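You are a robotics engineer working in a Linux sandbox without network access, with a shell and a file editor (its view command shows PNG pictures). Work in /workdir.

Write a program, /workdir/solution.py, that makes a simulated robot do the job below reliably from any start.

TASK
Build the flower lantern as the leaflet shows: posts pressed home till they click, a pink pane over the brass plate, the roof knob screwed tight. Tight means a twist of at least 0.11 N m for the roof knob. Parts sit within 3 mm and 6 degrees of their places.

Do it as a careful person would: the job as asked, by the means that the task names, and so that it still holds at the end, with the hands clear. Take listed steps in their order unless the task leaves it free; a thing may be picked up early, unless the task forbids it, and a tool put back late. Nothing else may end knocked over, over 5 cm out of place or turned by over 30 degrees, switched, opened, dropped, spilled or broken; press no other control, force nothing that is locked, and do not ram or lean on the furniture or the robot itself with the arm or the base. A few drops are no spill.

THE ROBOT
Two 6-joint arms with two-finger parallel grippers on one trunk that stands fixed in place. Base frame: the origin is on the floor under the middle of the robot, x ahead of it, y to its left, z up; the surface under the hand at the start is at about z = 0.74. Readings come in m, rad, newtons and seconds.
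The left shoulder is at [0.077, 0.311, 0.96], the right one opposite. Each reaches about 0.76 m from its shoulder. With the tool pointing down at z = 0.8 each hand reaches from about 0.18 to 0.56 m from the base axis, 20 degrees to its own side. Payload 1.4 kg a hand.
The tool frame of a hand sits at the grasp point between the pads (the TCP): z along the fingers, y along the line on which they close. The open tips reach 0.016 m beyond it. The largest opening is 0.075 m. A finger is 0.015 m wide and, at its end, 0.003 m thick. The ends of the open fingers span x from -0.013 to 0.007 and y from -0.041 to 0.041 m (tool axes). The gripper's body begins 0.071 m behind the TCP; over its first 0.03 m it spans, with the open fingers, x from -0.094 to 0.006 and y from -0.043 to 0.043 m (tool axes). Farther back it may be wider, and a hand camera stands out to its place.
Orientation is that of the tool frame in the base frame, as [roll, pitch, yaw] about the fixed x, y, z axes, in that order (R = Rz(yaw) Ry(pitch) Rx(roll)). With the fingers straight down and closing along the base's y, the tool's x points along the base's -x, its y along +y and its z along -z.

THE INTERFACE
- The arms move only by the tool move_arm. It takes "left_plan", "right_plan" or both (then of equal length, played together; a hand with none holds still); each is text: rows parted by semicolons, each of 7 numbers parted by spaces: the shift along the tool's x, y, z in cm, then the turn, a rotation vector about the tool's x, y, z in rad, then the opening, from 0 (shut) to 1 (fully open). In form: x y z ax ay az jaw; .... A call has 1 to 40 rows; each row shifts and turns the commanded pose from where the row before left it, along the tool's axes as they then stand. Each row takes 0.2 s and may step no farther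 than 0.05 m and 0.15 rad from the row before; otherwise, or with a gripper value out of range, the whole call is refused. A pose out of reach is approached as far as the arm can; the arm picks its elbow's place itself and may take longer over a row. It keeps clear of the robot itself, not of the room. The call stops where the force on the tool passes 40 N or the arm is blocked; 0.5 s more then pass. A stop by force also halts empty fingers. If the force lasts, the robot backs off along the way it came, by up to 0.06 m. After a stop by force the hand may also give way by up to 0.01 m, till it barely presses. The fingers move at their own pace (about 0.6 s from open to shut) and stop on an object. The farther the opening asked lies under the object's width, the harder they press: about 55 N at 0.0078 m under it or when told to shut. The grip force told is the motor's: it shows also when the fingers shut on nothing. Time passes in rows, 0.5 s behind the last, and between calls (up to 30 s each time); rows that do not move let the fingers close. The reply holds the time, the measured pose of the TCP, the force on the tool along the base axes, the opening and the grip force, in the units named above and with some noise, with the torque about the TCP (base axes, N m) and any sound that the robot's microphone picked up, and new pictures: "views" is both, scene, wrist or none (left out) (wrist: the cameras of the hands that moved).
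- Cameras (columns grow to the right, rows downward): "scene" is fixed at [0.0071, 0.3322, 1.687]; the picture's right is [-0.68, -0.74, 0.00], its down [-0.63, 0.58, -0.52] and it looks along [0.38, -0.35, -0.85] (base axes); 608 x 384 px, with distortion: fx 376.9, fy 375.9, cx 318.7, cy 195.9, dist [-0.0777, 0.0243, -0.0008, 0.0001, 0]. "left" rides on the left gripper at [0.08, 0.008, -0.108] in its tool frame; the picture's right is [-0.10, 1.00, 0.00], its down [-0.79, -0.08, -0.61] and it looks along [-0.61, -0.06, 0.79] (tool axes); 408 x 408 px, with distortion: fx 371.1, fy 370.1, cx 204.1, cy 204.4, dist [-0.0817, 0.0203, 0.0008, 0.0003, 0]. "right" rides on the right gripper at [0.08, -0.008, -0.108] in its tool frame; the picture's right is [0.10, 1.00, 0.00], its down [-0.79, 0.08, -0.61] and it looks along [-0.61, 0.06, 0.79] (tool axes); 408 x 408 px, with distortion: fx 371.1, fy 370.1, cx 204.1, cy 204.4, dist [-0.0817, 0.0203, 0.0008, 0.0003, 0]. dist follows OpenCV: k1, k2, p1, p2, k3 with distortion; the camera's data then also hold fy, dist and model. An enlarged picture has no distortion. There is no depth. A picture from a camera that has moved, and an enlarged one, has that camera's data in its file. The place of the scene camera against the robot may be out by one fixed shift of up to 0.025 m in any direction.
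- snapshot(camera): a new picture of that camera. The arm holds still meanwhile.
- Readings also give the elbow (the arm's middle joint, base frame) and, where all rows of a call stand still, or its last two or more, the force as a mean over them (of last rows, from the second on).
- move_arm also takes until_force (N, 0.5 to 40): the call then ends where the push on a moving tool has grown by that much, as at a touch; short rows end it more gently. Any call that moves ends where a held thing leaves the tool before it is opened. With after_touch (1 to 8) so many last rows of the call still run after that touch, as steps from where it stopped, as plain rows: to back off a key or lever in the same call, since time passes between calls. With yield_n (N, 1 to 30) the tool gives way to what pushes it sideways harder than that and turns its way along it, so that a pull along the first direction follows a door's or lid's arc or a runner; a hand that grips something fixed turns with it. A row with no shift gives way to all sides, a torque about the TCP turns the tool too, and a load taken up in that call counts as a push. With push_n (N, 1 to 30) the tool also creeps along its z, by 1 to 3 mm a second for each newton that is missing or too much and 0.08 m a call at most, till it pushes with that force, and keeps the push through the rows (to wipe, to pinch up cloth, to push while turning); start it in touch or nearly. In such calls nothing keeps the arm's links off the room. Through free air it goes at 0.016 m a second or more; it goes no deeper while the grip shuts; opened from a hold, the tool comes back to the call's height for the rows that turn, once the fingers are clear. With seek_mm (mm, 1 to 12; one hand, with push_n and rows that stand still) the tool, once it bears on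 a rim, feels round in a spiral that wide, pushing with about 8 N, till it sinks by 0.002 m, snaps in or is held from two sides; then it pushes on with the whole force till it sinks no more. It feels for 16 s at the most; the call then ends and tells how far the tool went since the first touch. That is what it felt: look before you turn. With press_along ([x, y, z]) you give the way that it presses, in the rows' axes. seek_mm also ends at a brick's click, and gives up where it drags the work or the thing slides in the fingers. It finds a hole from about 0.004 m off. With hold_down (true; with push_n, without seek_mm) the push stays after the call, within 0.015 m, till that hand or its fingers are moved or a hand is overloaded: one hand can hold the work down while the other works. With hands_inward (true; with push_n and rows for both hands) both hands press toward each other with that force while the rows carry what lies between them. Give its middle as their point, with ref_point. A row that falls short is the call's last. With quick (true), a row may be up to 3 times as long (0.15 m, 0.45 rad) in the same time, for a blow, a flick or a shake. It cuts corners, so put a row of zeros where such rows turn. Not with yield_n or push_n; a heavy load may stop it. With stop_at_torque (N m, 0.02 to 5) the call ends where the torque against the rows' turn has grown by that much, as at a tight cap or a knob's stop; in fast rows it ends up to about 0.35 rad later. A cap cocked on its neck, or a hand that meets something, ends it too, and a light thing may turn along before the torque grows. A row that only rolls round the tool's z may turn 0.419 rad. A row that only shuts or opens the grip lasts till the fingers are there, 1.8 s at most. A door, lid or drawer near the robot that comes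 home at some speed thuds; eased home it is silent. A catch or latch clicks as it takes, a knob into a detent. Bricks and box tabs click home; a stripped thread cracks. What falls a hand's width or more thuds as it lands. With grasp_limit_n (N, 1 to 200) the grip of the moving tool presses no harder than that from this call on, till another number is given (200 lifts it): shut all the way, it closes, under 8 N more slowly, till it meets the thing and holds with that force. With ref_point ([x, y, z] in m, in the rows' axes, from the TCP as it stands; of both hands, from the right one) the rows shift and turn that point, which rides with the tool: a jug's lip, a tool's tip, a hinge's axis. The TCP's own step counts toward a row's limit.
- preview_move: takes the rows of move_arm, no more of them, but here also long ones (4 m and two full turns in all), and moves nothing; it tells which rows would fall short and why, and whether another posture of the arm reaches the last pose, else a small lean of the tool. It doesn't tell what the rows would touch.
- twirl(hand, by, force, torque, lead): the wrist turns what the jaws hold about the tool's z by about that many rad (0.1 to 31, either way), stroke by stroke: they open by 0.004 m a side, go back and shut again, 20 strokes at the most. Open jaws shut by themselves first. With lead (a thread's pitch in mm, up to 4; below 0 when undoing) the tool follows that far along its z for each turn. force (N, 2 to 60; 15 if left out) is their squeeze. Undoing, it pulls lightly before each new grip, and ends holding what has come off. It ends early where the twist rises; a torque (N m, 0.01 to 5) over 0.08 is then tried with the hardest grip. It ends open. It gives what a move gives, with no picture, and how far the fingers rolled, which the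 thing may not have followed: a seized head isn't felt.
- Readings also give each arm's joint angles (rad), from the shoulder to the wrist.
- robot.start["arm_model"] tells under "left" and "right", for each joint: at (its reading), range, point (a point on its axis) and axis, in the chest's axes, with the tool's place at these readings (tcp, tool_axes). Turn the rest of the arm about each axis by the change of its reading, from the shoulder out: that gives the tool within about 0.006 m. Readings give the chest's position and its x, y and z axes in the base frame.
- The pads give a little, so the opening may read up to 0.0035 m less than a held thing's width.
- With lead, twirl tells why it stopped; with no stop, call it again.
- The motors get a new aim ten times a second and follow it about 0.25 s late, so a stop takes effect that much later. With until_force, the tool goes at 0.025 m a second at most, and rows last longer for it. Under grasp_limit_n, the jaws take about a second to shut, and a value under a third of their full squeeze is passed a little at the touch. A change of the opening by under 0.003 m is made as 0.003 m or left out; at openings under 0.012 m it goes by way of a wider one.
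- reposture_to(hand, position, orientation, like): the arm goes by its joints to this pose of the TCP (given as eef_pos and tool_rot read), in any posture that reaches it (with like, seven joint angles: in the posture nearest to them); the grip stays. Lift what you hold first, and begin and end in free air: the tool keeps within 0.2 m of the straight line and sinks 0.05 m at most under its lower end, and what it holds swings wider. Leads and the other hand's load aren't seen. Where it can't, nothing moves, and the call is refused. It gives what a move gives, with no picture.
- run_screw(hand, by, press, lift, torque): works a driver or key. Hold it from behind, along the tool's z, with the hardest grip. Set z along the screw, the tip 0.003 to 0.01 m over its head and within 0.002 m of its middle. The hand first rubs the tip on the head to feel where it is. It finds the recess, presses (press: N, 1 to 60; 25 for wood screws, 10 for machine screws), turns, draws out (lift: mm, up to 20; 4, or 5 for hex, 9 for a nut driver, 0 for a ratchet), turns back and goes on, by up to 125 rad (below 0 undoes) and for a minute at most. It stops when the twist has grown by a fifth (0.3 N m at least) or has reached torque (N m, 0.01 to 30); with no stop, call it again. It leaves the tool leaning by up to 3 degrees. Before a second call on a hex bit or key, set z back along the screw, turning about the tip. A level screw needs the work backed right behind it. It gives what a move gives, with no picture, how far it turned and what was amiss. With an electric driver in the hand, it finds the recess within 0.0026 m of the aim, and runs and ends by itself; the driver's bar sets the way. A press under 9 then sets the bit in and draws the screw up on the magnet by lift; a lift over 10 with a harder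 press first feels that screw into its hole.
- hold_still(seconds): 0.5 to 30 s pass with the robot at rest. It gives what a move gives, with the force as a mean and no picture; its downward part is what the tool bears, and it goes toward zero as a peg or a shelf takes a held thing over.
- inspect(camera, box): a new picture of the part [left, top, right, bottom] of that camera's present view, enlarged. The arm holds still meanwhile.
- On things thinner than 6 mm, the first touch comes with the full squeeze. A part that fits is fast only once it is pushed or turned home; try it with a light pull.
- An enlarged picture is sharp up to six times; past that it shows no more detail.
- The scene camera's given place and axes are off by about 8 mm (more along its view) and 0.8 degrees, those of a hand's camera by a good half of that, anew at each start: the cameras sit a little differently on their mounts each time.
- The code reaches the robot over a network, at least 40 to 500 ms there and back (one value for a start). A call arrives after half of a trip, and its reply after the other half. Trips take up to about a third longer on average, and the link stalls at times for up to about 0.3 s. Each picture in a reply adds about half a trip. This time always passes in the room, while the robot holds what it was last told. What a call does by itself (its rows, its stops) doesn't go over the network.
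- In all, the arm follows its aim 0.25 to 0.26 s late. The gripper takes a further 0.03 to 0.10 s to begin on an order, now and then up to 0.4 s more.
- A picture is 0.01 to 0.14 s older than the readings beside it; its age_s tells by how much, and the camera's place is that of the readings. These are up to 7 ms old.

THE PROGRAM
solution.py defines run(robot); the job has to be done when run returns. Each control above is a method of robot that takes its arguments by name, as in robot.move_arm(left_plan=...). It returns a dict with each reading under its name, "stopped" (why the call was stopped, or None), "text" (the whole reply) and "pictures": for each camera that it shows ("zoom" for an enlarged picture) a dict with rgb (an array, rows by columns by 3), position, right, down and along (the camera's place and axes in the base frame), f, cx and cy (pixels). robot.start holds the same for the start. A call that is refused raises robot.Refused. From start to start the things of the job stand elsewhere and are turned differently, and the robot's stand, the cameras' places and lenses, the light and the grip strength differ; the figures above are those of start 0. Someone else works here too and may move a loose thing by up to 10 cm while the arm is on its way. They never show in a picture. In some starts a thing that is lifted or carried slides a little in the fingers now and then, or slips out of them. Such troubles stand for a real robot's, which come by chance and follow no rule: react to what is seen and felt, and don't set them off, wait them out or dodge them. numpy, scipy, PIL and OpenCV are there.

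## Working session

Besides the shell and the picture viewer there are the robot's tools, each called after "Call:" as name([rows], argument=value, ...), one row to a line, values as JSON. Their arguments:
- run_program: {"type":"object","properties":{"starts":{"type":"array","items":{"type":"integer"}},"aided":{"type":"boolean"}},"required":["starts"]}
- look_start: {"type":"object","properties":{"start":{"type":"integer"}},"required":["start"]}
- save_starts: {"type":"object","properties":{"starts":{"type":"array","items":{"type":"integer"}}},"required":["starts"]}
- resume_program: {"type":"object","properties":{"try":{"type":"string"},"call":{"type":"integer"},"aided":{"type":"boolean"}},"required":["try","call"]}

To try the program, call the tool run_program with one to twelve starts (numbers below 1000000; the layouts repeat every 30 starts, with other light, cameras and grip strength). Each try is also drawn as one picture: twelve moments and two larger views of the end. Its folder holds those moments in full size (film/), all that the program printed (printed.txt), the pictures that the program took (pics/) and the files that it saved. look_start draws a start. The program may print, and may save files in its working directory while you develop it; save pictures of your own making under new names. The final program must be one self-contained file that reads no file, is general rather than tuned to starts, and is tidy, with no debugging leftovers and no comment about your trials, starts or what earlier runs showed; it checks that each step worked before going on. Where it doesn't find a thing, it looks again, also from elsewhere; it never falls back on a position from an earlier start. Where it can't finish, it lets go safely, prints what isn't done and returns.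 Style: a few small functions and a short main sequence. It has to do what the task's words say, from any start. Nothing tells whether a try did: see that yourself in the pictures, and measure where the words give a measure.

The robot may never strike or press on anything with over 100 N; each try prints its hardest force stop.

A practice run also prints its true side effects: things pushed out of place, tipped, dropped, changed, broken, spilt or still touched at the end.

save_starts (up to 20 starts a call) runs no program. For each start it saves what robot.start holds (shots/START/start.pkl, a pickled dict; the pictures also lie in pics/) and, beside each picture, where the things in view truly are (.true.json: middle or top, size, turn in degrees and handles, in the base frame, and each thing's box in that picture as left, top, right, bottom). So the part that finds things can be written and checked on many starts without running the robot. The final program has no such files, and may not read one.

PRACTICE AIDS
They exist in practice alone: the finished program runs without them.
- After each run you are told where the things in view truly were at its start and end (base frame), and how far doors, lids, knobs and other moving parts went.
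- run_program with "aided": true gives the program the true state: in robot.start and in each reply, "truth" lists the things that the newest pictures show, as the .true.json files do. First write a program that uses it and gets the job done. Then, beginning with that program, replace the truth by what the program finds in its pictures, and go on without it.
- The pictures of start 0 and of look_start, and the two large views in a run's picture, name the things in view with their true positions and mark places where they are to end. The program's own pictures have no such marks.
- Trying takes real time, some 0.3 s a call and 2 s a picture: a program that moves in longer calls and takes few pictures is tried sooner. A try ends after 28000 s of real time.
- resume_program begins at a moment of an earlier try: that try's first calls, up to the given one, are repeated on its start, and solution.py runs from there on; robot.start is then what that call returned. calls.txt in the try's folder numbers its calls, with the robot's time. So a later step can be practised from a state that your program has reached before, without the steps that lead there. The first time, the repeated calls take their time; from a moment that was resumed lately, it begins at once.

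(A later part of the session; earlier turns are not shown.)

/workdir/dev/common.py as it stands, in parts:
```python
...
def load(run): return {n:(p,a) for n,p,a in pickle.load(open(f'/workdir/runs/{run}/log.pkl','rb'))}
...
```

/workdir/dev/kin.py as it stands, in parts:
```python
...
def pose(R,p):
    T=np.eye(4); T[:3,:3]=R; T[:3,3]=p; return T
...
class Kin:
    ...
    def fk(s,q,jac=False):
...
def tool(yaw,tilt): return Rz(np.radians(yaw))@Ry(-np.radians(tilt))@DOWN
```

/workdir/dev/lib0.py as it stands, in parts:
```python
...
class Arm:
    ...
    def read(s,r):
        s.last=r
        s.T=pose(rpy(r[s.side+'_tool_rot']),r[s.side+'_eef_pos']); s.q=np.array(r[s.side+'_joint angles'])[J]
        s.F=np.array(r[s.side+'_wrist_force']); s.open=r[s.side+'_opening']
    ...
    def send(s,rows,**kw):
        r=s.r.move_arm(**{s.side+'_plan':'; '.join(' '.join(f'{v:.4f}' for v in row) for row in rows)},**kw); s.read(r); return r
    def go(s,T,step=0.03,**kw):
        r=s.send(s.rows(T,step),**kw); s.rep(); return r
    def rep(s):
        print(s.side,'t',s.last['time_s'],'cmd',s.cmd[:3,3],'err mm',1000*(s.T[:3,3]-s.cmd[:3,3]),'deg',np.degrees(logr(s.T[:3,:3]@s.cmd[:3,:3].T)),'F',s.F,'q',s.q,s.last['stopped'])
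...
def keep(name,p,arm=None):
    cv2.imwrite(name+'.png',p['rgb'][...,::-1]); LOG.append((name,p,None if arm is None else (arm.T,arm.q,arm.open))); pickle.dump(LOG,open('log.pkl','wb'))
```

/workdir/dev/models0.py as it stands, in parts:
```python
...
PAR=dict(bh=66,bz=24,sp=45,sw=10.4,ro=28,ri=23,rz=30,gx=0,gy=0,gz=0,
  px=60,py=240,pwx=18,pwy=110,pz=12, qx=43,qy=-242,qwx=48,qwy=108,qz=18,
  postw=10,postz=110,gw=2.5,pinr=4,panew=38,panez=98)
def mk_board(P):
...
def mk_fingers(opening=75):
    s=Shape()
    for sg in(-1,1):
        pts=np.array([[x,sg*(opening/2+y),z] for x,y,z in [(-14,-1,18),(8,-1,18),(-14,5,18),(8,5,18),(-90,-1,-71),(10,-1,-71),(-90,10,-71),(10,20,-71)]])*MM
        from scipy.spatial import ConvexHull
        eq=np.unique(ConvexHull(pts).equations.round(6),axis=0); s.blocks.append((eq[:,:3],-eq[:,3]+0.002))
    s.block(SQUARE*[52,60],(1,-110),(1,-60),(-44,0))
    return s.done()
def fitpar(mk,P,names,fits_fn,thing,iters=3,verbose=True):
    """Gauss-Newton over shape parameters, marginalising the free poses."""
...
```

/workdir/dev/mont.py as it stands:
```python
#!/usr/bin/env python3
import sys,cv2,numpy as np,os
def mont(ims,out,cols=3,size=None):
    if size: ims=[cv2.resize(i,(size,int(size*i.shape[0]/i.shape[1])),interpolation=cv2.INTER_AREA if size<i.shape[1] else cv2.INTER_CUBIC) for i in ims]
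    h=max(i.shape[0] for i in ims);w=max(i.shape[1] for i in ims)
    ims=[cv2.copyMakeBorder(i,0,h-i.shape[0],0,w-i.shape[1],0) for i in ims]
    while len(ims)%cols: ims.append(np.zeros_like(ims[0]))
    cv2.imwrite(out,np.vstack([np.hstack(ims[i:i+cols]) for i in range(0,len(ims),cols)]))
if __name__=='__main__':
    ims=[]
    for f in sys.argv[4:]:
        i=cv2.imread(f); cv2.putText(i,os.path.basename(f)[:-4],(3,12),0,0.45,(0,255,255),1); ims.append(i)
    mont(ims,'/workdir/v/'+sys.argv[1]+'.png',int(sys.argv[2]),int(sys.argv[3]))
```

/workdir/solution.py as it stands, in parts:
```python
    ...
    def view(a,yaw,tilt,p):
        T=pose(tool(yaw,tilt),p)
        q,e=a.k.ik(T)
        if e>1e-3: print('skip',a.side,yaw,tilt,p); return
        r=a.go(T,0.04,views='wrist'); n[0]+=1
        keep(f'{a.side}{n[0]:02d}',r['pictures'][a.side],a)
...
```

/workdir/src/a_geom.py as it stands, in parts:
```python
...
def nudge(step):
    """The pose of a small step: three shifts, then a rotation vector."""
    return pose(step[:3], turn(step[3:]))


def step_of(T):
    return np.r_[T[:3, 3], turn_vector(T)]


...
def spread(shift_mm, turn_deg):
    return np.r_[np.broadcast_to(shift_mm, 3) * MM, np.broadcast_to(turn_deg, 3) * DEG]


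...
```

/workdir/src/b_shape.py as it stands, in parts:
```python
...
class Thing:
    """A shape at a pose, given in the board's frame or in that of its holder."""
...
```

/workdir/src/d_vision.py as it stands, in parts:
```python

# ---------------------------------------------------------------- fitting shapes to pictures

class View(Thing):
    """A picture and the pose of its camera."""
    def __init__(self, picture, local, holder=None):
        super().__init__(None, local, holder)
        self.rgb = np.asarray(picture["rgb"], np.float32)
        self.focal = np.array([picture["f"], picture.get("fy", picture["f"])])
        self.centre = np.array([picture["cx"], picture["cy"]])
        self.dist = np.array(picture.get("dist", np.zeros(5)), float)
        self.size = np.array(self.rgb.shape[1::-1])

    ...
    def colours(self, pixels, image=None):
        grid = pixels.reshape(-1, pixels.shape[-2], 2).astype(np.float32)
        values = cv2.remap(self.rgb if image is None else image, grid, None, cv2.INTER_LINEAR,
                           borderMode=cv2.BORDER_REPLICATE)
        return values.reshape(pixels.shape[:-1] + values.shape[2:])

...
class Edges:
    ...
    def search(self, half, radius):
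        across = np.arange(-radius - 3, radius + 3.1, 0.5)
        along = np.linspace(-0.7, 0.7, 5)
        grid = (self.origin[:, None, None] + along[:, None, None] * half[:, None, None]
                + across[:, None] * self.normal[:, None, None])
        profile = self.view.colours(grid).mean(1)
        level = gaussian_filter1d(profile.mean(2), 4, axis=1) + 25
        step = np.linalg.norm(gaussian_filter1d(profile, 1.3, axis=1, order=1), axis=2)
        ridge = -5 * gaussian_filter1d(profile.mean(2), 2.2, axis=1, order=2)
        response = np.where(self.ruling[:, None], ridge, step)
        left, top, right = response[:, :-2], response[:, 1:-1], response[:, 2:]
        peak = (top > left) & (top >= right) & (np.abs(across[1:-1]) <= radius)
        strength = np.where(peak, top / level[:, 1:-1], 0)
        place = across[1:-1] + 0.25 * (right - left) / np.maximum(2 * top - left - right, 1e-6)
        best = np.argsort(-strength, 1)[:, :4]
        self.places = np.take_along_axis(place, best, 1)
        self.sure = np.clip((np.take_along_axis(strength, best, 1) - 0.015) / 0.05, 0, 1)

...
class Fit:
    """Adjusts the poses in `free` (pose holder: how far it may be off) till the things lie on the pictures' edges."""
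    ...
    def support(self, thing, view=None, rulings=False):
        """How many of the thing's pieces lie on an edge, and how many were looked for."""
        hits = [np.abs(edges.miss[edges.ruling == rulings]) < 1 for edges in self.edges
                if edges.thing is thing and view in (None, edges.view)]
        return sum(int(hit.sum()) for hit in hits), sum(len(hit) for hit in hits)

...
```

View /workdir/v/m.png

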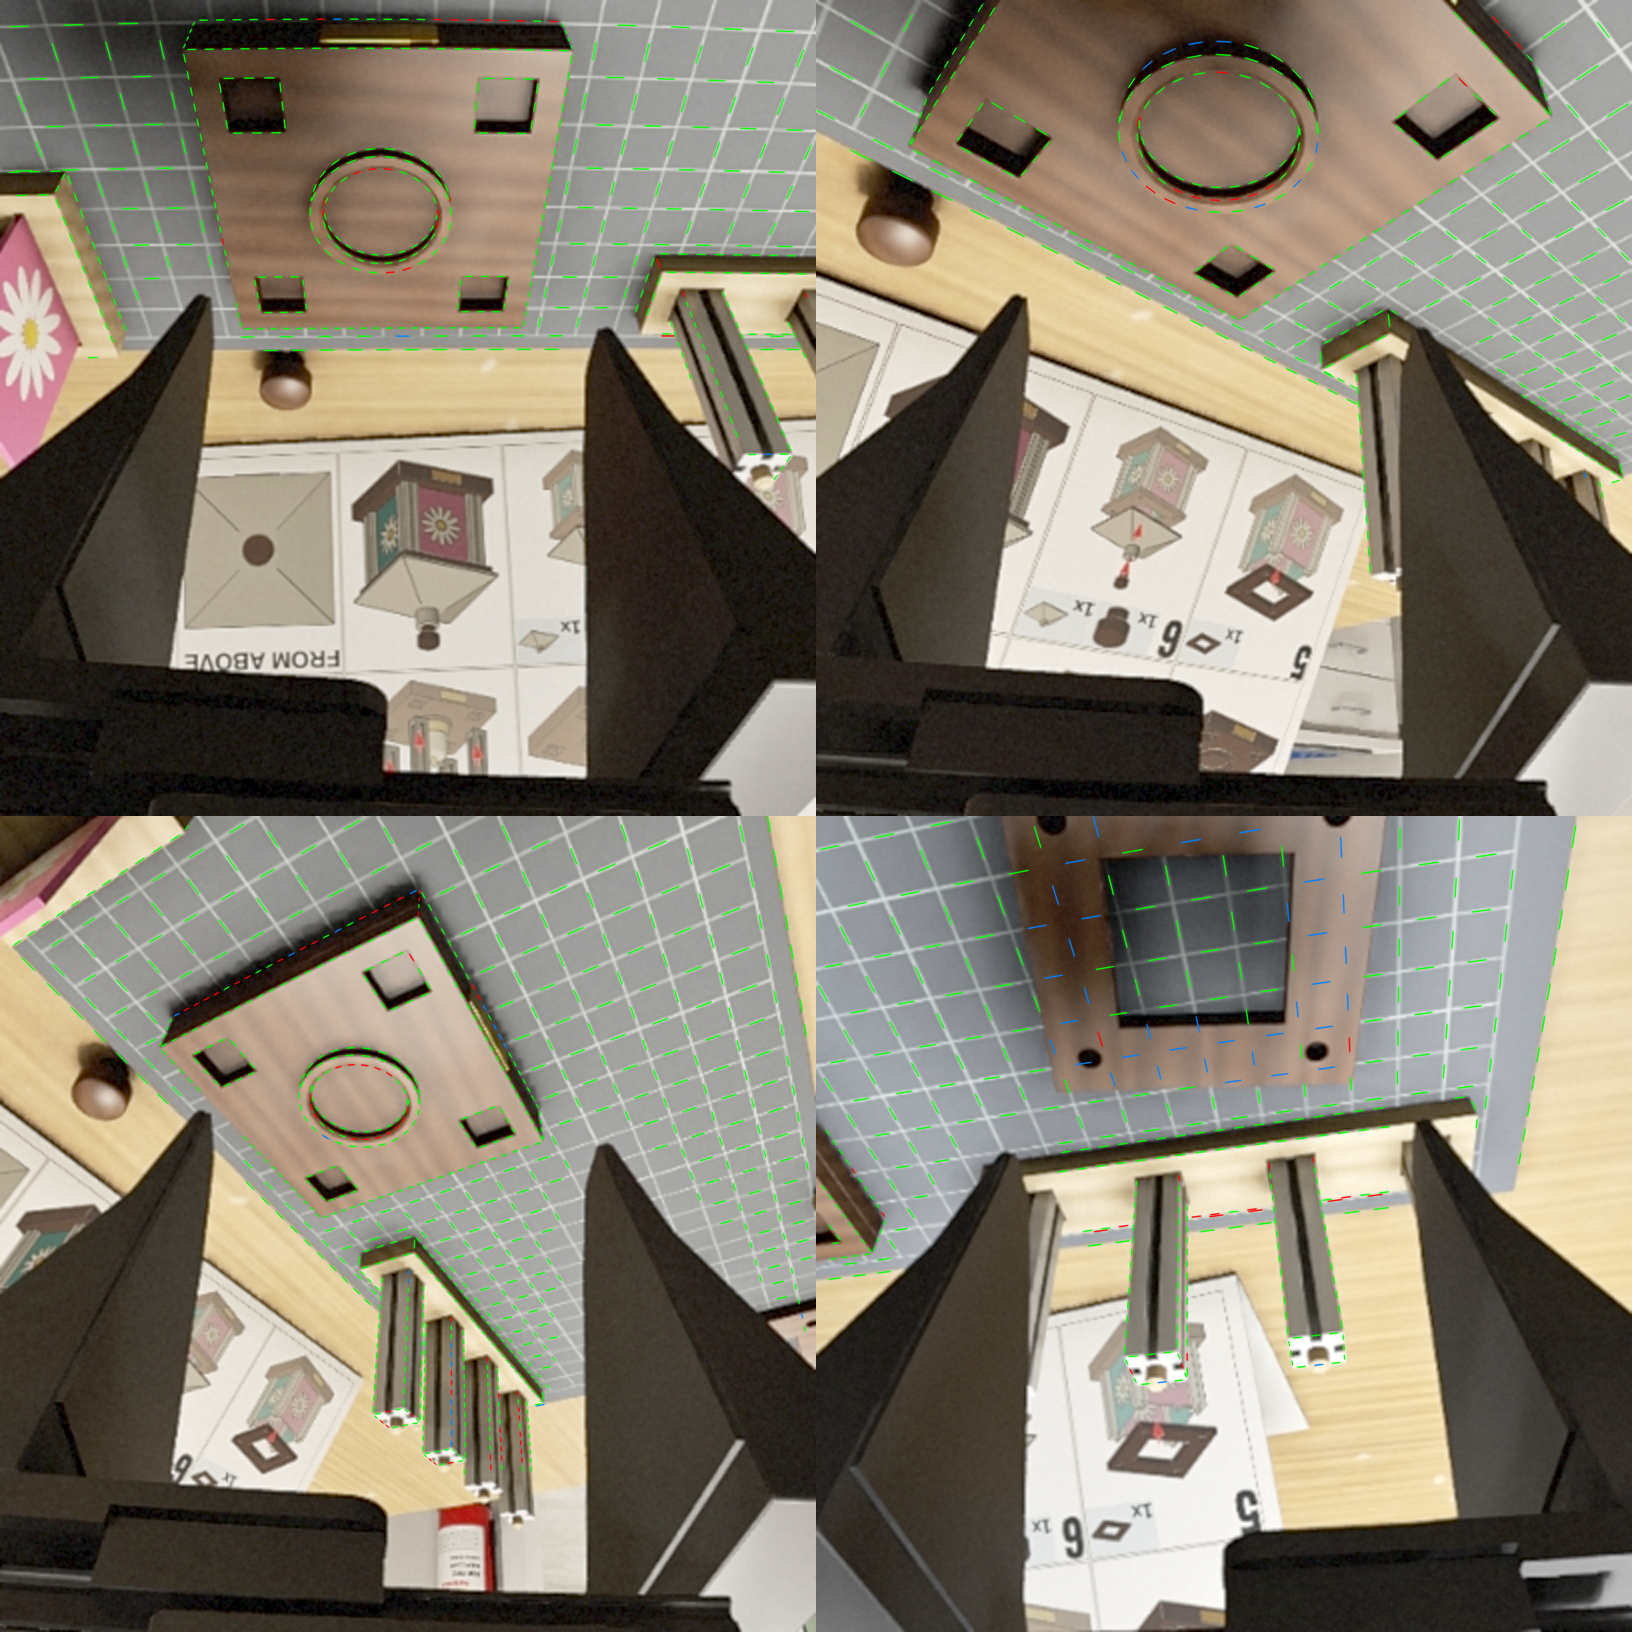

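```bash
cd /workdir/dev; python3 - <<'EOF'
p='/workdir/src/d_vision.py'; s=open(p).read()
s=s.replace("""        profile = self.view.colours(grid).mean(1)
        level = gaussian_filter1d(profile.mean(2), 4, axis=1) + 25
""","""        profile = self.view.colours(grid, self.view.light).mean(1)
        level = GAMMA * (gaussian_filter1d(profile.mean(2), 4, axis=1) + 25 ** GAMMA)
""").replace("""        self.focal = np""","""        self.light = self.rgb ** GAMMA
        self.focal = np""")
open(p,'w').write(s)
EOF
cat > t6.py <<'EOF'
exec(open('common.py').read()); exec(open('models0.py').read())
PAR.update(pwx=20,pwy=112,pz=14,qz=18,sw=10.6,gz=0.1)
board=Thing(mk_board(PAR),np.eye(4)); FS=mk_fingers()
D0=[d for d in pickle.load(open('loc.pkl','rb')) if d['good']]
for GAMMA in (1.0,1.6,2.2):
  for run in ('007_start22','007_start15','007_start3'):
    D=[d for d in D0 if d['run']==run]
    for d in D: d['tool']=Thing(FS,d['T']); d['v']=View(d['p'],d['mount'],d['tool'])
    fits=lambda: [Fit([d['v']],[board],{d['tool']:spread(10,3)},[d['tool']],radii=(2.5,)) for d in D]
    P=dict(PAR)
    fitpar(mk_board,P,'bh bz sp sw ro ri rz gx gy pz qz postw postz'.split(),fits,board,3,False)
    print(GAMMA,{k:round(float(P[k]),2) for k in 'bh bz sp sw ro ri rz gx gy pz qz postw postz'.split()},sum(f.support(board)[0] for f in fits()))
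EOF
time python3 t6.py
```

```text
1.0 {'bh': 65.84, 'bz': 23.77, 'sp': 44.99, 'sw': 10.54, 'ro': 28.05, 'ri': 22.92, 'rz': 29.43, 'gx': -0.22, 'gy': -0.14, 'pz': 13.63, 'qz': 17.32, 'postw': 9.77, 'postz': 109.67} 4395
1.0 {'bh': 65.87, 'bz': 23.82, 'sp': 44.99, 'sw': 10.53, 'ro': 28.08, 'ri': 22.88, 'rz': 29.46, 'gx': -0.17, 'gy': -0.18, 'pz': 13.59, 'qz': 17.2, 'postw': 9.77, 'postz': 109.62} 6183
1.0 {'bh': 65.92, 'bz': 23.82, 'sp': 45.02, 'sw': 10.49, 'ro': 28.08, 'ri': 22.94, 'rz': 29.33, 'gx': -0.23, 'gy': -0.16, 'pz': 13.56, 'qz': 17.01, 'postw': 9.75, 'postz': 109.64} 4452
1.6 {'bh': 65.79, 'bz': 23.88, 'sp': 44.99, 'sw': 10.68, 'ro': 28.1, 'ri': 22.81, 'rz': 29.8, 'gx': -0.19, 'gy': -0.13, 'pz': 13.85, 'qz': 17.53, 'postw': 9.81, 'postz': 109.76} 4349
1.6 {'bh': 65.83, 'bz': 23.92, 'sp': 44.98, 'sw': 10.66, 'ro': 28.11, 'ri': 22.79, 'rz': 29.78, 'gx': -0.14, 'gy': -0.17, 'pz': 13.86, 'qz': 17.47, 'postw': 9.82, 'postz': 109.73} 6076
1.6 {'bh': 65.87, 'bz': 23.93, 'sp': 45.01, 'sw': 10.64, 'ro': 28.13, 'ri': 22.81, 'rz': 29.75, 'gx': -0.2, 'gy': -0.16, 'pz': 13.85, 'qz': 17.31, 'postw': 9.79, 'postz': 109.76} 4384
2.2 {'bh': 65.75, 'bz': 23.95, 'sp': 44.99, 'sw': 10.77, 'ro': 28.1, 'ri': 22.73, 'rz': 29.99, 'gx': -0.15, 'gy': -0.13, 'pz': 14.01, 'qz': 17.64, 'postw': 9.85, 'postz': 109.83} 4290
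2.2 {'bh': 65.8, 'bz': 23.99, 'sp': 44.98, 'sw': 10.75, 'ro': 28.11, 'ri': 22.72, 'rz': 29.93, 'gx': -0.11, 'gy': -0.17, 'pz': 14.02, 'qz': 17.69, 'postw': 9.87, 'postz': 109.82} 5956
2.2 {'bh': 65.83, 'bz': 24.0, 'sp': 45.01, 'sw': 10.74, 'ro': 28.13, 'ri': 22.71, 'rz': 29.97, 'gx': -0.17, 'gy': -0.15, 'pz': 14.04, 'qz': 17.48, 'postw': 9.82, 'postz': 109.82} 4305
real	0m21.168s
user	0m21.042s
sys	0m0.312s
```

```bash
cd /workdir/dev; cat > t7.py <<'EOF'
exec(open('common.py').read()); exec(open('models0.py').read())
import kin
GAMMA=1.6
PAR.update(pwx=20,pwy=112,pz=14,qz=18,sw=10.6,gz=0.1)
board=Thing(mk_board(PAR),np.eye(4)); FS=mk_fingers()
D0=[d for d in pickle.load(open('loc.pkl','rb')) if d['good']]
for d in D0:
    t=Thing(FS,d['T']); v=View(d['p'],d['mount'],t); f=Fit([v],[board],{t:spread(10,3)},[t],radii=(3,2)); d['T']=t.T; d['cov']=f.covariance
for run in ('007_start22','007_start15','007_start3'):
  st=pickle.load(open(f'../runs/{run}/start.pkl','rb'))
  for side in('left','right'):
    k=kin.Kin(st,side); D=[d for d in D0 if d['run']==run and d['n'].startswith(side)]
    def pred(x,d):
        q=d['a'][1]; F,Jm,P=k.fk(q,True)
        # lever of weight about each joint
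        masses=[(0.5*(P[1]+P[2]),1.4),(0.5*(P[2]+P[3]),1.0),(P[4],0.9),(0.5*(P[5]+F[:3,3]),0.8)]
        first=[1,2,3,5]
        tau=np.array([sum(m*np.cross(c-P[j],[0,0,-9.8])@Jm[3:,j] for (c,m),f0 in zip(masses,first) if f0>=j) for j in range(6)])
        dq=x[:6]+np.r_[0,x[6:9],0,0]*tau*0.1+x[18:24]*(q-np.array([0,.5,1.4,1.1,1.57,0]))
        G=k.fk(q+dq)@inv(F)@d['a'][0]
        return inv(d['B'])@pose(x[15:18])@G@nudge(x[9:15])
    for name,sig in (('off',np.r_[[.05]*6,[1e-5]*3,spread(4,.5),[1e-5]*3,[1e-5]*6]),('off+flex',np.r_[[.05]*6,[.05]*3,spread(4,.5),[.002]*3,[1e-5]*6]),('+gain',np.r_[[.05]*6,[.05]*3,spread(4,.5),[.002]*3,[.02]*6])):
        res=lambda x: np.concatenate([step_of(inv(pred(x,d))@d['T'])/spread(1,.3) for d in D]+[x/sig])
        s=least_squares(res,np.zeros(24),loss='soft_l1'); r=(s.fun[:-24].reshape(-1,6)*[1,1,1,.3,.3,.3])
        print(run[4:],side,len(D),name,'rms',np.sqrt((r**2).mean(0)),'max',np.abs(r).max(0))
    print('   off',s.x[:6]/DEG,'flex',s.x[6:9]/DEG,'he',s.x[9:15]/spread(1,1),'base',s.x[15:18]*1000,'gain',s.x[18:]*100)
EOF
time python3 t7.py
```

```text
start22 left 8 off rms [0.93 0.83 0.56 0.18 0.27 0.12] max [2.21 1.4  1.26 0.31 0.52 0.18]
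start22 left 8 off+flex rms [0.44 0.58 0.48 0.21 0.14 0.12] max [0.72 0.93 1.02 0.38 0.25 0.18]
start22 left 8 +gain rms [0.33 0.59 0.47 0.21 0.12 0.1 ] max [0.62 0.83 1.02 0.41 0.2  0.2 ]
   off [-0.29 -0.01  0.72  0.3  -0.    0.03] flex [-0.07 -0.37  0.95] he [-6.6  -2.36  2.48  0.24  0.27  0.03] base [ 2.12  0.96 -0.94] gain [-0.3   0.28 -0.46 -0.2  -1.84 -0.31]
start22 right 12 off rms [1.73 2.25 1.28 0.18 0.17 0.16] max [3.76 5.43 2.7  0.34 0.36 0.34]
start22 right 12 off+flex rms [0.47 0.75 0.57 0.15 0.17 0.15] max [0.84 1.84 1.25 0.39 0.44 0.32]
start22 right 12 +gain rms [0.4  0.71 0.52 0.17 0.17 0.15] max [0.9  1.74 0.9  0.44 0.46 0.35]
   off [ 0.01 -0.8   0.2  -2.37  0.44  4.77] flex [-0.18  0.72 -0.56] he [-0.6   1.17  1.63 -0.26 -0.6   0.06] base [-9.47 -1.34 -0.07] gain [ 0.53  0.31 -0.87 -0.97  0.48  0.1 ]
start15 left 16 off rms [0.43 2.56 0.83 0.34 0.19 0.14] max [1.31 5.38 1.49 0.7  0.34 0.31]
start15 left 16 off+flex rms [0.27 0.59 0.5  0.18 0.09 0.12] max [0.51 1.56 1.31 0.34 0.16 0.3 ]
start15 left 16 +gain rms [0.24 0.53 0.5  0.18 0.09 0.12] max [0.42 1.39 1.28 0.33 0.17 0.28]
   off [ 0.77 -0.92 -0.01 -2.12  2.55  3.95] flex [0.44 0.43 0.66] he [-0.8   1.47  2.77  0.1   0.25 -0.1 ] base [-7.75  1.59  0.16] gain [-0.08 -0.18 -0.13 -0.67  0.22 -0.06]
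start15 right 12 off rms [6.14 2.4  2.29 1.1  1.2  0.99] max [21.17  7.64  7.67  3.78  4.12  3.39]
start15 right 12 off+flex rms [5.86 2.37 2.23 1.12 1.24 0.99] max [20.2   7.74  7.51  3.84  4.29  3.4 ]
start15 right 12 +gain rms [5.9  2.21 2.19 1.13 1.26 0.97] max [20.34  7.08  7.35  3.9   4.35  3.33]
   off [ 0.06 -0.45 -0.89  0.79  1.48  1.98] flex [0.72 1.29 0.84] he [ 3.01 -3.54 -4.69  0.26 -0.54  0.08] base [0.79 1.18 0.41] gain [ 0.46 -1.37 -0.45 -0.79  0.03  0.04]
start3 left 10 off rms [0.82 1.85 0.73 0.25 0.33 0.16] max [1.82 3.45 1.66 0.5  0.58 0.28]
start3 left 10 off+flex rms [0.71 1.13 0.59 0.27 0.12 0.15] max [1.82 2.84 1.09 0.62 0.2  0.28]
start3 left 10 +gain rms [0.46 0.82 0.67 0.28 0.1  0.18] max [1.02 2.07 1.65 0.62 0.19 0.34]
   off [-0.23 -0.21 -0.37  0.56  0.13 -3.52] flex [0.47 1.52 0.17] he [-4.16  1.26  2.61  0.14 -0.07  0.06] base [ 3.27 -2.98  0.15] gain [-0.26 -0.65 -0.85 -0.42  1.71 -0.24]
start3 right 10 off rms [0.69 1.02 0.67 0.15 0.18 0.13] max [1.49 1.79 1.38 0.38 0.32 0.26]
start3 right 10 off+flex rms [0.59 0.93 0.67 0.14 0.1  0.13] max [1.43 1.87 1.44 0.37 0.19 0.26]
start3 right 10 +gain rms [0.53 0.91 0.67 0.15 0.1  0.12] max [1.14 1.99 1.54 0.35 0.21 0.29]
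   off [-0.05 -0.21 -0.12 -0.28 -0.17 -1.45] flex [0.03 0.81 0.97] he [-2.78  3.22  8.89  0.01  0.11 -0.07] base [ 0.42  0.75 -0.1 ] gain [ 0.14 -0.11 -0.56 -0.48  0.53 -0.06]
real	0m44.677s
user	0m44.791s
sys	0m0.067s
```

```bash
cd /workdir; cat > solution.py <<'EOF'
import sys; sys.path.insert(0,'/workdir/dev')
from lib0 import *
def run(robot):
    sys.stdout=open('log.txt','w',buffering=1)
    R=Arm(robot,'right'); L=Arm(robot,'left')
    def snap(a,name,boxes=()):
        r=robot.snapshot(camera=a.side); keep(name,r['pictures'][a.side],a)
        for i,b in enumerate(boxes):
            r=robot.inspect(camera=a.side,box=b); keep(name+f'_z{i}',r['pictures']['zoom'],a)
    L.go(pose(tool(-90,50),[0.36,0.15,0.90]))
    R.go(pose(tool(0,0),[0.36,-0.12,0.86]))
    snap(L,'side',[[84,20,324,260]]); snap(R,'own',[[54,110,154,210],[254,120,354,220]])
    R.go(pose(tool(90,0),[0.36,-0.17,0.86]))
    snap(L,'back',[[84,20,324,260]])
    R.go(pose(tool(0,0),[0.36,-0.12,0.86]))
    L.go(pose(tool(0,0),[0.3,0.35,0.95]))
    for j in (0.5,0.27,0.0):
        R.jaw=j; R.send([[0]*6+[j]]); snap(R,f'own{j}'); print(R.open)
    for i in range(10):
        R.read(robot.hold_still(seconds=0.5)); R.rep()
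    print('descend')
    R.go(pose(tool(0,10),[0.38,-0.2,0.80]))
    r=R.go(pose(tool(0,10),[0.38,-0.2,0.74]),0.005,until_force=5); print(r['text'])
    for i in range(3):
        R.read(robot.hold_still(seconds=0.5)); R.rep()
    R.cmd=R.T.copy()
    for i in range(6):
        T=R.cmd.copy(); T[2,3]-=0.002; R.go(T)
    for i in range(4):
        R.read(robot.hold_still(seconds=1)); R.rep()
    R.go(pose(tool(0,10),[0.38,-0.2,0.80]))
    R.go(pose(tool(0,10),[0.38,-0.2,0.775]))
    r=R.send([[0]*7]*10,push_n=10); R.rep(); print(r['text'])
    for i in range(2):
        R.read(robot.hold_still(seconds=0.5)); R.rep()
    R.go(pose(tool(0,10),[0.38,-0.2,0.80]))
    R.go(pose(tool(0,10),[0.38,-0.2,0.82]))
    tgt=np.array([0.40,-0.18,0.83])
    R.go(pose(tool(0,10),tgt))
    for i in range(10):
        T=R.cmd.copy(); T[:3,3]+=0.6*(tgt-R.T[:3,3]); R.go(T); print('   ->',1000*(R.T[:3,3]-tgt))
EOF
```

```text
(no output)
```

Call:
run_program(starts=[22])

```text
start 22: the program ran to its end; ended at 68 s after 61 calls; force stops 0; side effects: none; picture: runs/008_start22/film.png
truly, at the start (base frame, m): candle cup middle [0.286, 0.102, 0.755], turned 60.0 degrees; battery candle middle [0.404, 0.138, 0.778], turned 54.0 degrees; flower pane middle [0.536, -0.252, 0.797], turned 0.0 degrees; flower pane middle [0.536, -0.312, 0.797], turned 0.0 degrees; flower pane middle [0.536, -0.432, 0.797], turned 0.0 degrees; flower pane middle [0.536, -0.372, 0.797], turned 0.0 degrees; top frame middle [0.367, 0.271, 0.753], turned 1.0 degrees; lantern roof middle [0.341, -0.439, 0.783], turned 98.0 degrees; lantern post middle [0.553, 0.23, 0.807], turned -90.0 degrees; lantern post middle [0.553, 0.17, 0.807], turned -90.0 degrees; lantern post middle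 [0.553, 0.11, 0.807], turned -90.0 degrees; lantern post middle [0.553, 0.05, 0.807], turned -90.0 degrees; roof knob middle [0.615, -0.153, 0.754], turned 63.0 degrees; lantern base middle [0.493, -0.1, 0.763], turned -90.0 degrees; work board middle [0.448, -0.1, 0.753], turned -90.0 degrees
truly, at the end (base frame, m): candle cup middle [0.286, 0.102, 0.755], turned 60.0 degrees; battery candle middle [0.404, 0.138, 0.778], turned 54.0 degrees; flower pane middle [0.536, -0.252, 0.797], turned 0.0 degrees; flower pane middle [0.536, -0.312, 0.797], turned 0.0 degrees; flower pane middle [0.536, -0.432, 0.797], turned 0.0 degrees; flower pane middle [0.536, -0.372, 0.797], turned 0.0 degrees; top frame middle [0.367, 0.271, 0.753], turned 1.0 degrees; lantern roof middle [0.341, -0.439, 0.783], turned 98.0 degrees; lantern post middle [0.553, 0.23, 0.807], turned -90.0 degrees; lantern post middle [0.553, 0.17, 0.807], turned -90.0 degrees; lantern post middle [0.553, 0.11, 0.807], turned -90.0 degrees; lantern post middle [0.553, 0.05, 0.807], turned -90.0 degrees; roof knob middle [0.615, -0.153, 0.754], turned 63.0 degrees; work board middle [0.448, -0.1, 0.753], turned -90.0 degrees; lantern base middle [0.493, -0.1, 0.763], turned -90.0 degrees; lantern leaflet middle [0.772, -0.023, 0.873], turned -86.0 degrees
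```

```bash
cd /workdir/runs/008_start22; grep -v -E "^(left_|chest|right_(joint|elbow|open|tool|eef|finger)|time_s|right joints)" log.txt | sed 's/q \[.*\]//' | tail -n +6 | cut -c1-250;  /workdir/dev/mont.py m 4 0 side.png side_z0.png back.png back_z0.png own.png own_z0.png own_z1.png own0.5.png own0.27.png own0.0.png film/03*.png
```

```text
0.0381
0.02
0.0
right t 22.8 cmd [ 0.36 -0.12  0.86] err mm [ 0.  -0.2 -0.8] deg [0.0233 0.     0.034 ] F [ 0.  -0.3  0. ]  None
right t 23.9 cmd [ 0.36 -0.12  0.86] err mm [ 0.  -0.2 -0.8] deg [0.0233 0.     0.034 ] F [0.4 0.9 0.5]  None
right t 25.0 cmd [ 0.36 -0.12  0.86] err mm [ 0.  -0.2 -0.8] deg [0.0233 0.     0.034 ] F [-0.5  0.3  0.6]  None
right t 26.1 cmd [ 0.36 -0.12  0.86] err mm [ 0.  -0.2 -0.8] deg [0.0233 0.     0.034 ] F [-0.4  0.   0.4]  None
right t 27.2 cmd [ 0.36 -0.12  0.86] err mm [ 0.  -0.2 -0.8] deg [0.0233 0.     0.034 ] F [ 0.6 -0.5 -0.2]  None
right t 28.3 cmd [ 0.36 -0.12  0.86] err mm [ 0.  -0.2 -0.8] deg [0.0233 0.     0.034 ] F [0.8 0.4 0.4]  None
right t 29.4 cmd [ 0.36 -0.12  0.86] err mm [ 0.  -0.2 -0.8] deg [0.0233 0.     0.034 ] F [0.2 0.1 0.1]  None
right t 30.4 cmd [ 0.36 -0.12  0.86] err mm [ 0.  -0.2 -0.8] deg [0.0233 0.1146 0.0339] F [ 0.3  0.4 -0.7]  None
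right t 31.6 cmd [ 0.36 -0.12  0.86] err mm [ 0.  -0.2 -0.8] deg [0.0233 0.1146 0.0339] F [ 0.3  0.3 -0.5]  None
right t 32.6 cmd [ 0.36 -0.12  0.86] err mm [ 0.  -0.2 -0.8] deg [0.0233 0.1146 0.0339] F [ 0.1  0.2 -0.3]  None
descend
right t 34.0 cmd [ 0.38 -0.2   0.8 ] err mm [0.1 0.9 0.1] deg [ 0.2033  0.2019 -0.285 ] F [2.9 0.6 1.3]  None
right t 36.7 cmd [ 0.38 -0.2   0.74] err mm [-1.   1.1 23.4] deg [ 0.2031  0.2021 -0.1705] F [1.6 0.3 1.3]  stopped in row 10 (right hand): the force on the tool changed by as much as was asked; the commanded pose now lies on the row's line, as far a
right_wrist_force: [1.6, 0.3, 1.3]
right_moment: [0.01, 0.03, 0.0]
stopped in row 10 (right hand): the force on the tool changed by as much as was asked; the commanded pose now lies on the row's line, as far along as the tool got
right t 37.8 cmd [ 0.38 -0.2   0.74] err mm [-0.4  0.2 23.6] deg [ 0.2033  0.2019 -0.285 ] F [-2.6  0.1 -0.2]  None
right t 38.9 cmd [ 0.38 -0.2   0.74] err mm [-0.3  0.2 23.6] deg [ 0.203   0.0873 -0.2848] F [-1.8 -0.9  0.8]  None
right t 40.0 cmd [ 0.38 -0.2   0.74] err mm [-0.3  0.2 23.6] deg [ 0.203   0.0873 -0.2848] F [-1.9 -0.7  0.5]  None
right t 40.8 cmd [ 0.3797 -0.1998  0.7616] err mm [-0.3  0.2  1.5] deg [0.0006 0.1146 0.    ] F [-2.4 -0.5  4.8]  None
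right t 41.6 cmd [ 0.3797 -0.1998  0.7596] err mm [-0.3  0.2  3. ] deg [-0.1113  0.2871 -0.0194] F [-4.8 -1.1 11. ]  None
right t 42.4 cmd [ 0.3797 -0.1998  0.7576] err mm [-0.4  0.   4.7] deg [-0.1113  0.2871 -0.0194] F [-3.4 -0.5 15.6]  None
right t 43.1 cmd [ 0.3797 -0.1998  0.7556] err mm [-0.7 -0.3  6. ] deg [-0.1107  0.4017 -0.0193] F [-4.3 -0.5 21.6]  None
right t 44.0 cmd [ 0.3797 -0.1998  0.7536] err mm [-0.9 -0.4  7.6] deg [-0.1096  0.7454  0.0956] F [-4.1 -1.3 27.8]  None
right t 44.8 cmd [ 0.3797 -0.1998  0.7516] err mm [-1.6 -0.5  8.7] deg [-0.2223  0.8032  0.0767] F [-1.8 -0.7 28.8]  None
right t 46.3 cmd [ 0.3797 -0.1998  0.7516] err mm [-1.7 -0.5  8.7] deg [-0.1093  0.8027  0.0957] F [-2.7 -0.5 27.9]  None
right t 47.9 cmd [ 0.3797 -0.1998  0.7516] err mm [-1.6 -0.4  8.8] deg [-0.1093  0.8027  0.0957] F [-2.3 -0.4 29.2]  None
right t 49.5 cmd [ 0.3797 -0.1998  0.7516] err mm [-1.7 -0.4  8.8] deg [-0.1093  0.8027  0.0957] F [-2.4 -0.5 28.5]  None
right t 51.1 cmd [ 0.3797 -0.1998  0.7516] err mm [-1.6 -0.4  8.8] deg [-0.1093  0.8027  0.0957] F [-2.4 -0.5 28.5]  None
right t 52.1 cmd [ 0.38 -0.2   0.8 ] err mm [ 0.5  0.9 -1.8] deg [-0.0897 -0.0842  0.1899] F [-0.2 -0.7 -1.4]  None
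right t 52.9 cmd [ 0.38  -0.2    0.775] err mm [0.  0.8 0.2] deg [-0.0898 -0.0269  0.19  ] F [-2.5 -1.2  2.1]  None
right t 55.5 cmd [ 0.38  -0.2    0.775] err mm [  1.5   0.9 -12.6] deg [-0.2037  0.3164  0.2853] F [-4.2 -0.8 12.8]  None
right_wrist_force: [-4.2, -0.8, 12.8]
right_mean force: [-3.65, -1.2, 8.85]
right_moment: [0.03, -0.12, -0.03]
right t 56.6 cmd [ 0.38  -0.2    0.775] err mm [  1.5   0.9 -12.6] deg [-0.2037  0.3164  0.2853] F [-3.5 -1.3 13.2]  None
right t 57.7 cmd [ 0.38  -0.2    0.775] err mm [  1.5   0.9 -12.6] deg [-0.2037  0.3164  0.2853] F [-3.8 -0.6 12.4]  None
right t 58.5 cmd [ 0.38 -0.2   0.8 ] err mm [  2.8   1.5 -17.5] deg [-0.0896 -0.0843  0.3045] F [ 0.6 -0.5 -3.8]  None
right t 59.3 cmd [ 0.38 -0.2   0.82] err mm [  3.2   1.7 -16.8] deg [-0.0893 -0.1989  0.3044] F [-0.8 -1.1 -2.8]  None
right t 60.3 cmd [ 0.4  -0.18  0.83] err mm [  2.6   1.4 -15.4] deg [-0.0315 -0.3707  0.6009] F [-4.5 -1.8  0.7]  None
right t 61.1 cmd [ 0.3984 -0.1808  0.8392] err mm [  2.86   1.34 -17.24] deg [-0.089  -0.199   0.4763] F [ 2.7  1.3 -1.9]  None
   -> [ 1.3  0.5 -8. ]
right t 61.9 cmd [ 0.3977 -0.1811  0.844 ] err mm [  2.94   1.04 -17.44] deg [-0.0895 -0.0844  0.4764] F [ 0.5 -0.1 -3.3]  None
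   -> [ 0.6 -0.1 -3.4]
right t 62.6 cmd [ 0.3973 -0.1811  0.8461] err mm [  3.4    0.68 -17.48] deg [-0.0895 -0.0844  0.4764] F [-2.5  0.7 -2.3]  None
   -> [ 0.7 -0.4 -1.4]
right t 63.5 cmd [ 0.3969 -0.1808  0.8469] err mm [  4.12   1.84 -17.02] deg [-0.0882 -0.3137  0.5908] F [ 4.4  1.2 -0.9]  None
   -> [ 1.   1.  -0.1]
right t 64.2 cmd [ 0.3963 -0.1814  0.847 ] err mm [  4.12   1.54 -16.58] deg [-0.0885 -0.3136  0.4762] F [ 2.6  0.1 -1.9]  None
   -> [0.4 0.1 0.4]
right t 65.0 cmd [ 0.396  -0.1815  0.8467] err mm [  4.26   1.5  -16.34] deg [-0.0885 -0.3136  0.4762] F [ 3.2  1.7 -1.6]  None
   -> [0.3 0.  0.4]
right t 65.8 cmd [ 0.3959 -0.1815  0.8465] err mm [  3.74   1.1  -16.8 ] deg [-0.0895 -0.0844  0.4764] F [ 3.5  1.1 -1. ]  None
   -> [-0.4 -0.4 -0.3]
right t 66.6 cmd [ 0.3961 -0.1813  0.8467] err mm [  3.3    1.36 -16.98] deg [-0.0895 -0.0844  0.4764] F [ 0.5  0.  -1.5]  None
   -> [-0.6  0.1 -0.3]
right t 67.4 cmd [ 0.3965 -0.1813  0.8469] err mm [  3.04   1.42 -17.06] deg [-0.0894 -0.0845  0.591 ] F [ 2.9 -0.4 -0.5]  None
   -> [-0.5  0.1 -0.2]
right t 68.2 cmd [ 0.3968 -0.1814  0.847 ] err mm [  3.34   1.18 -16.98] deg [-0.089  -0.199   0.4763] F [-1.2  0.1 -1.5]  None
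   -> [ 0.1 -0.2  0. ]
```

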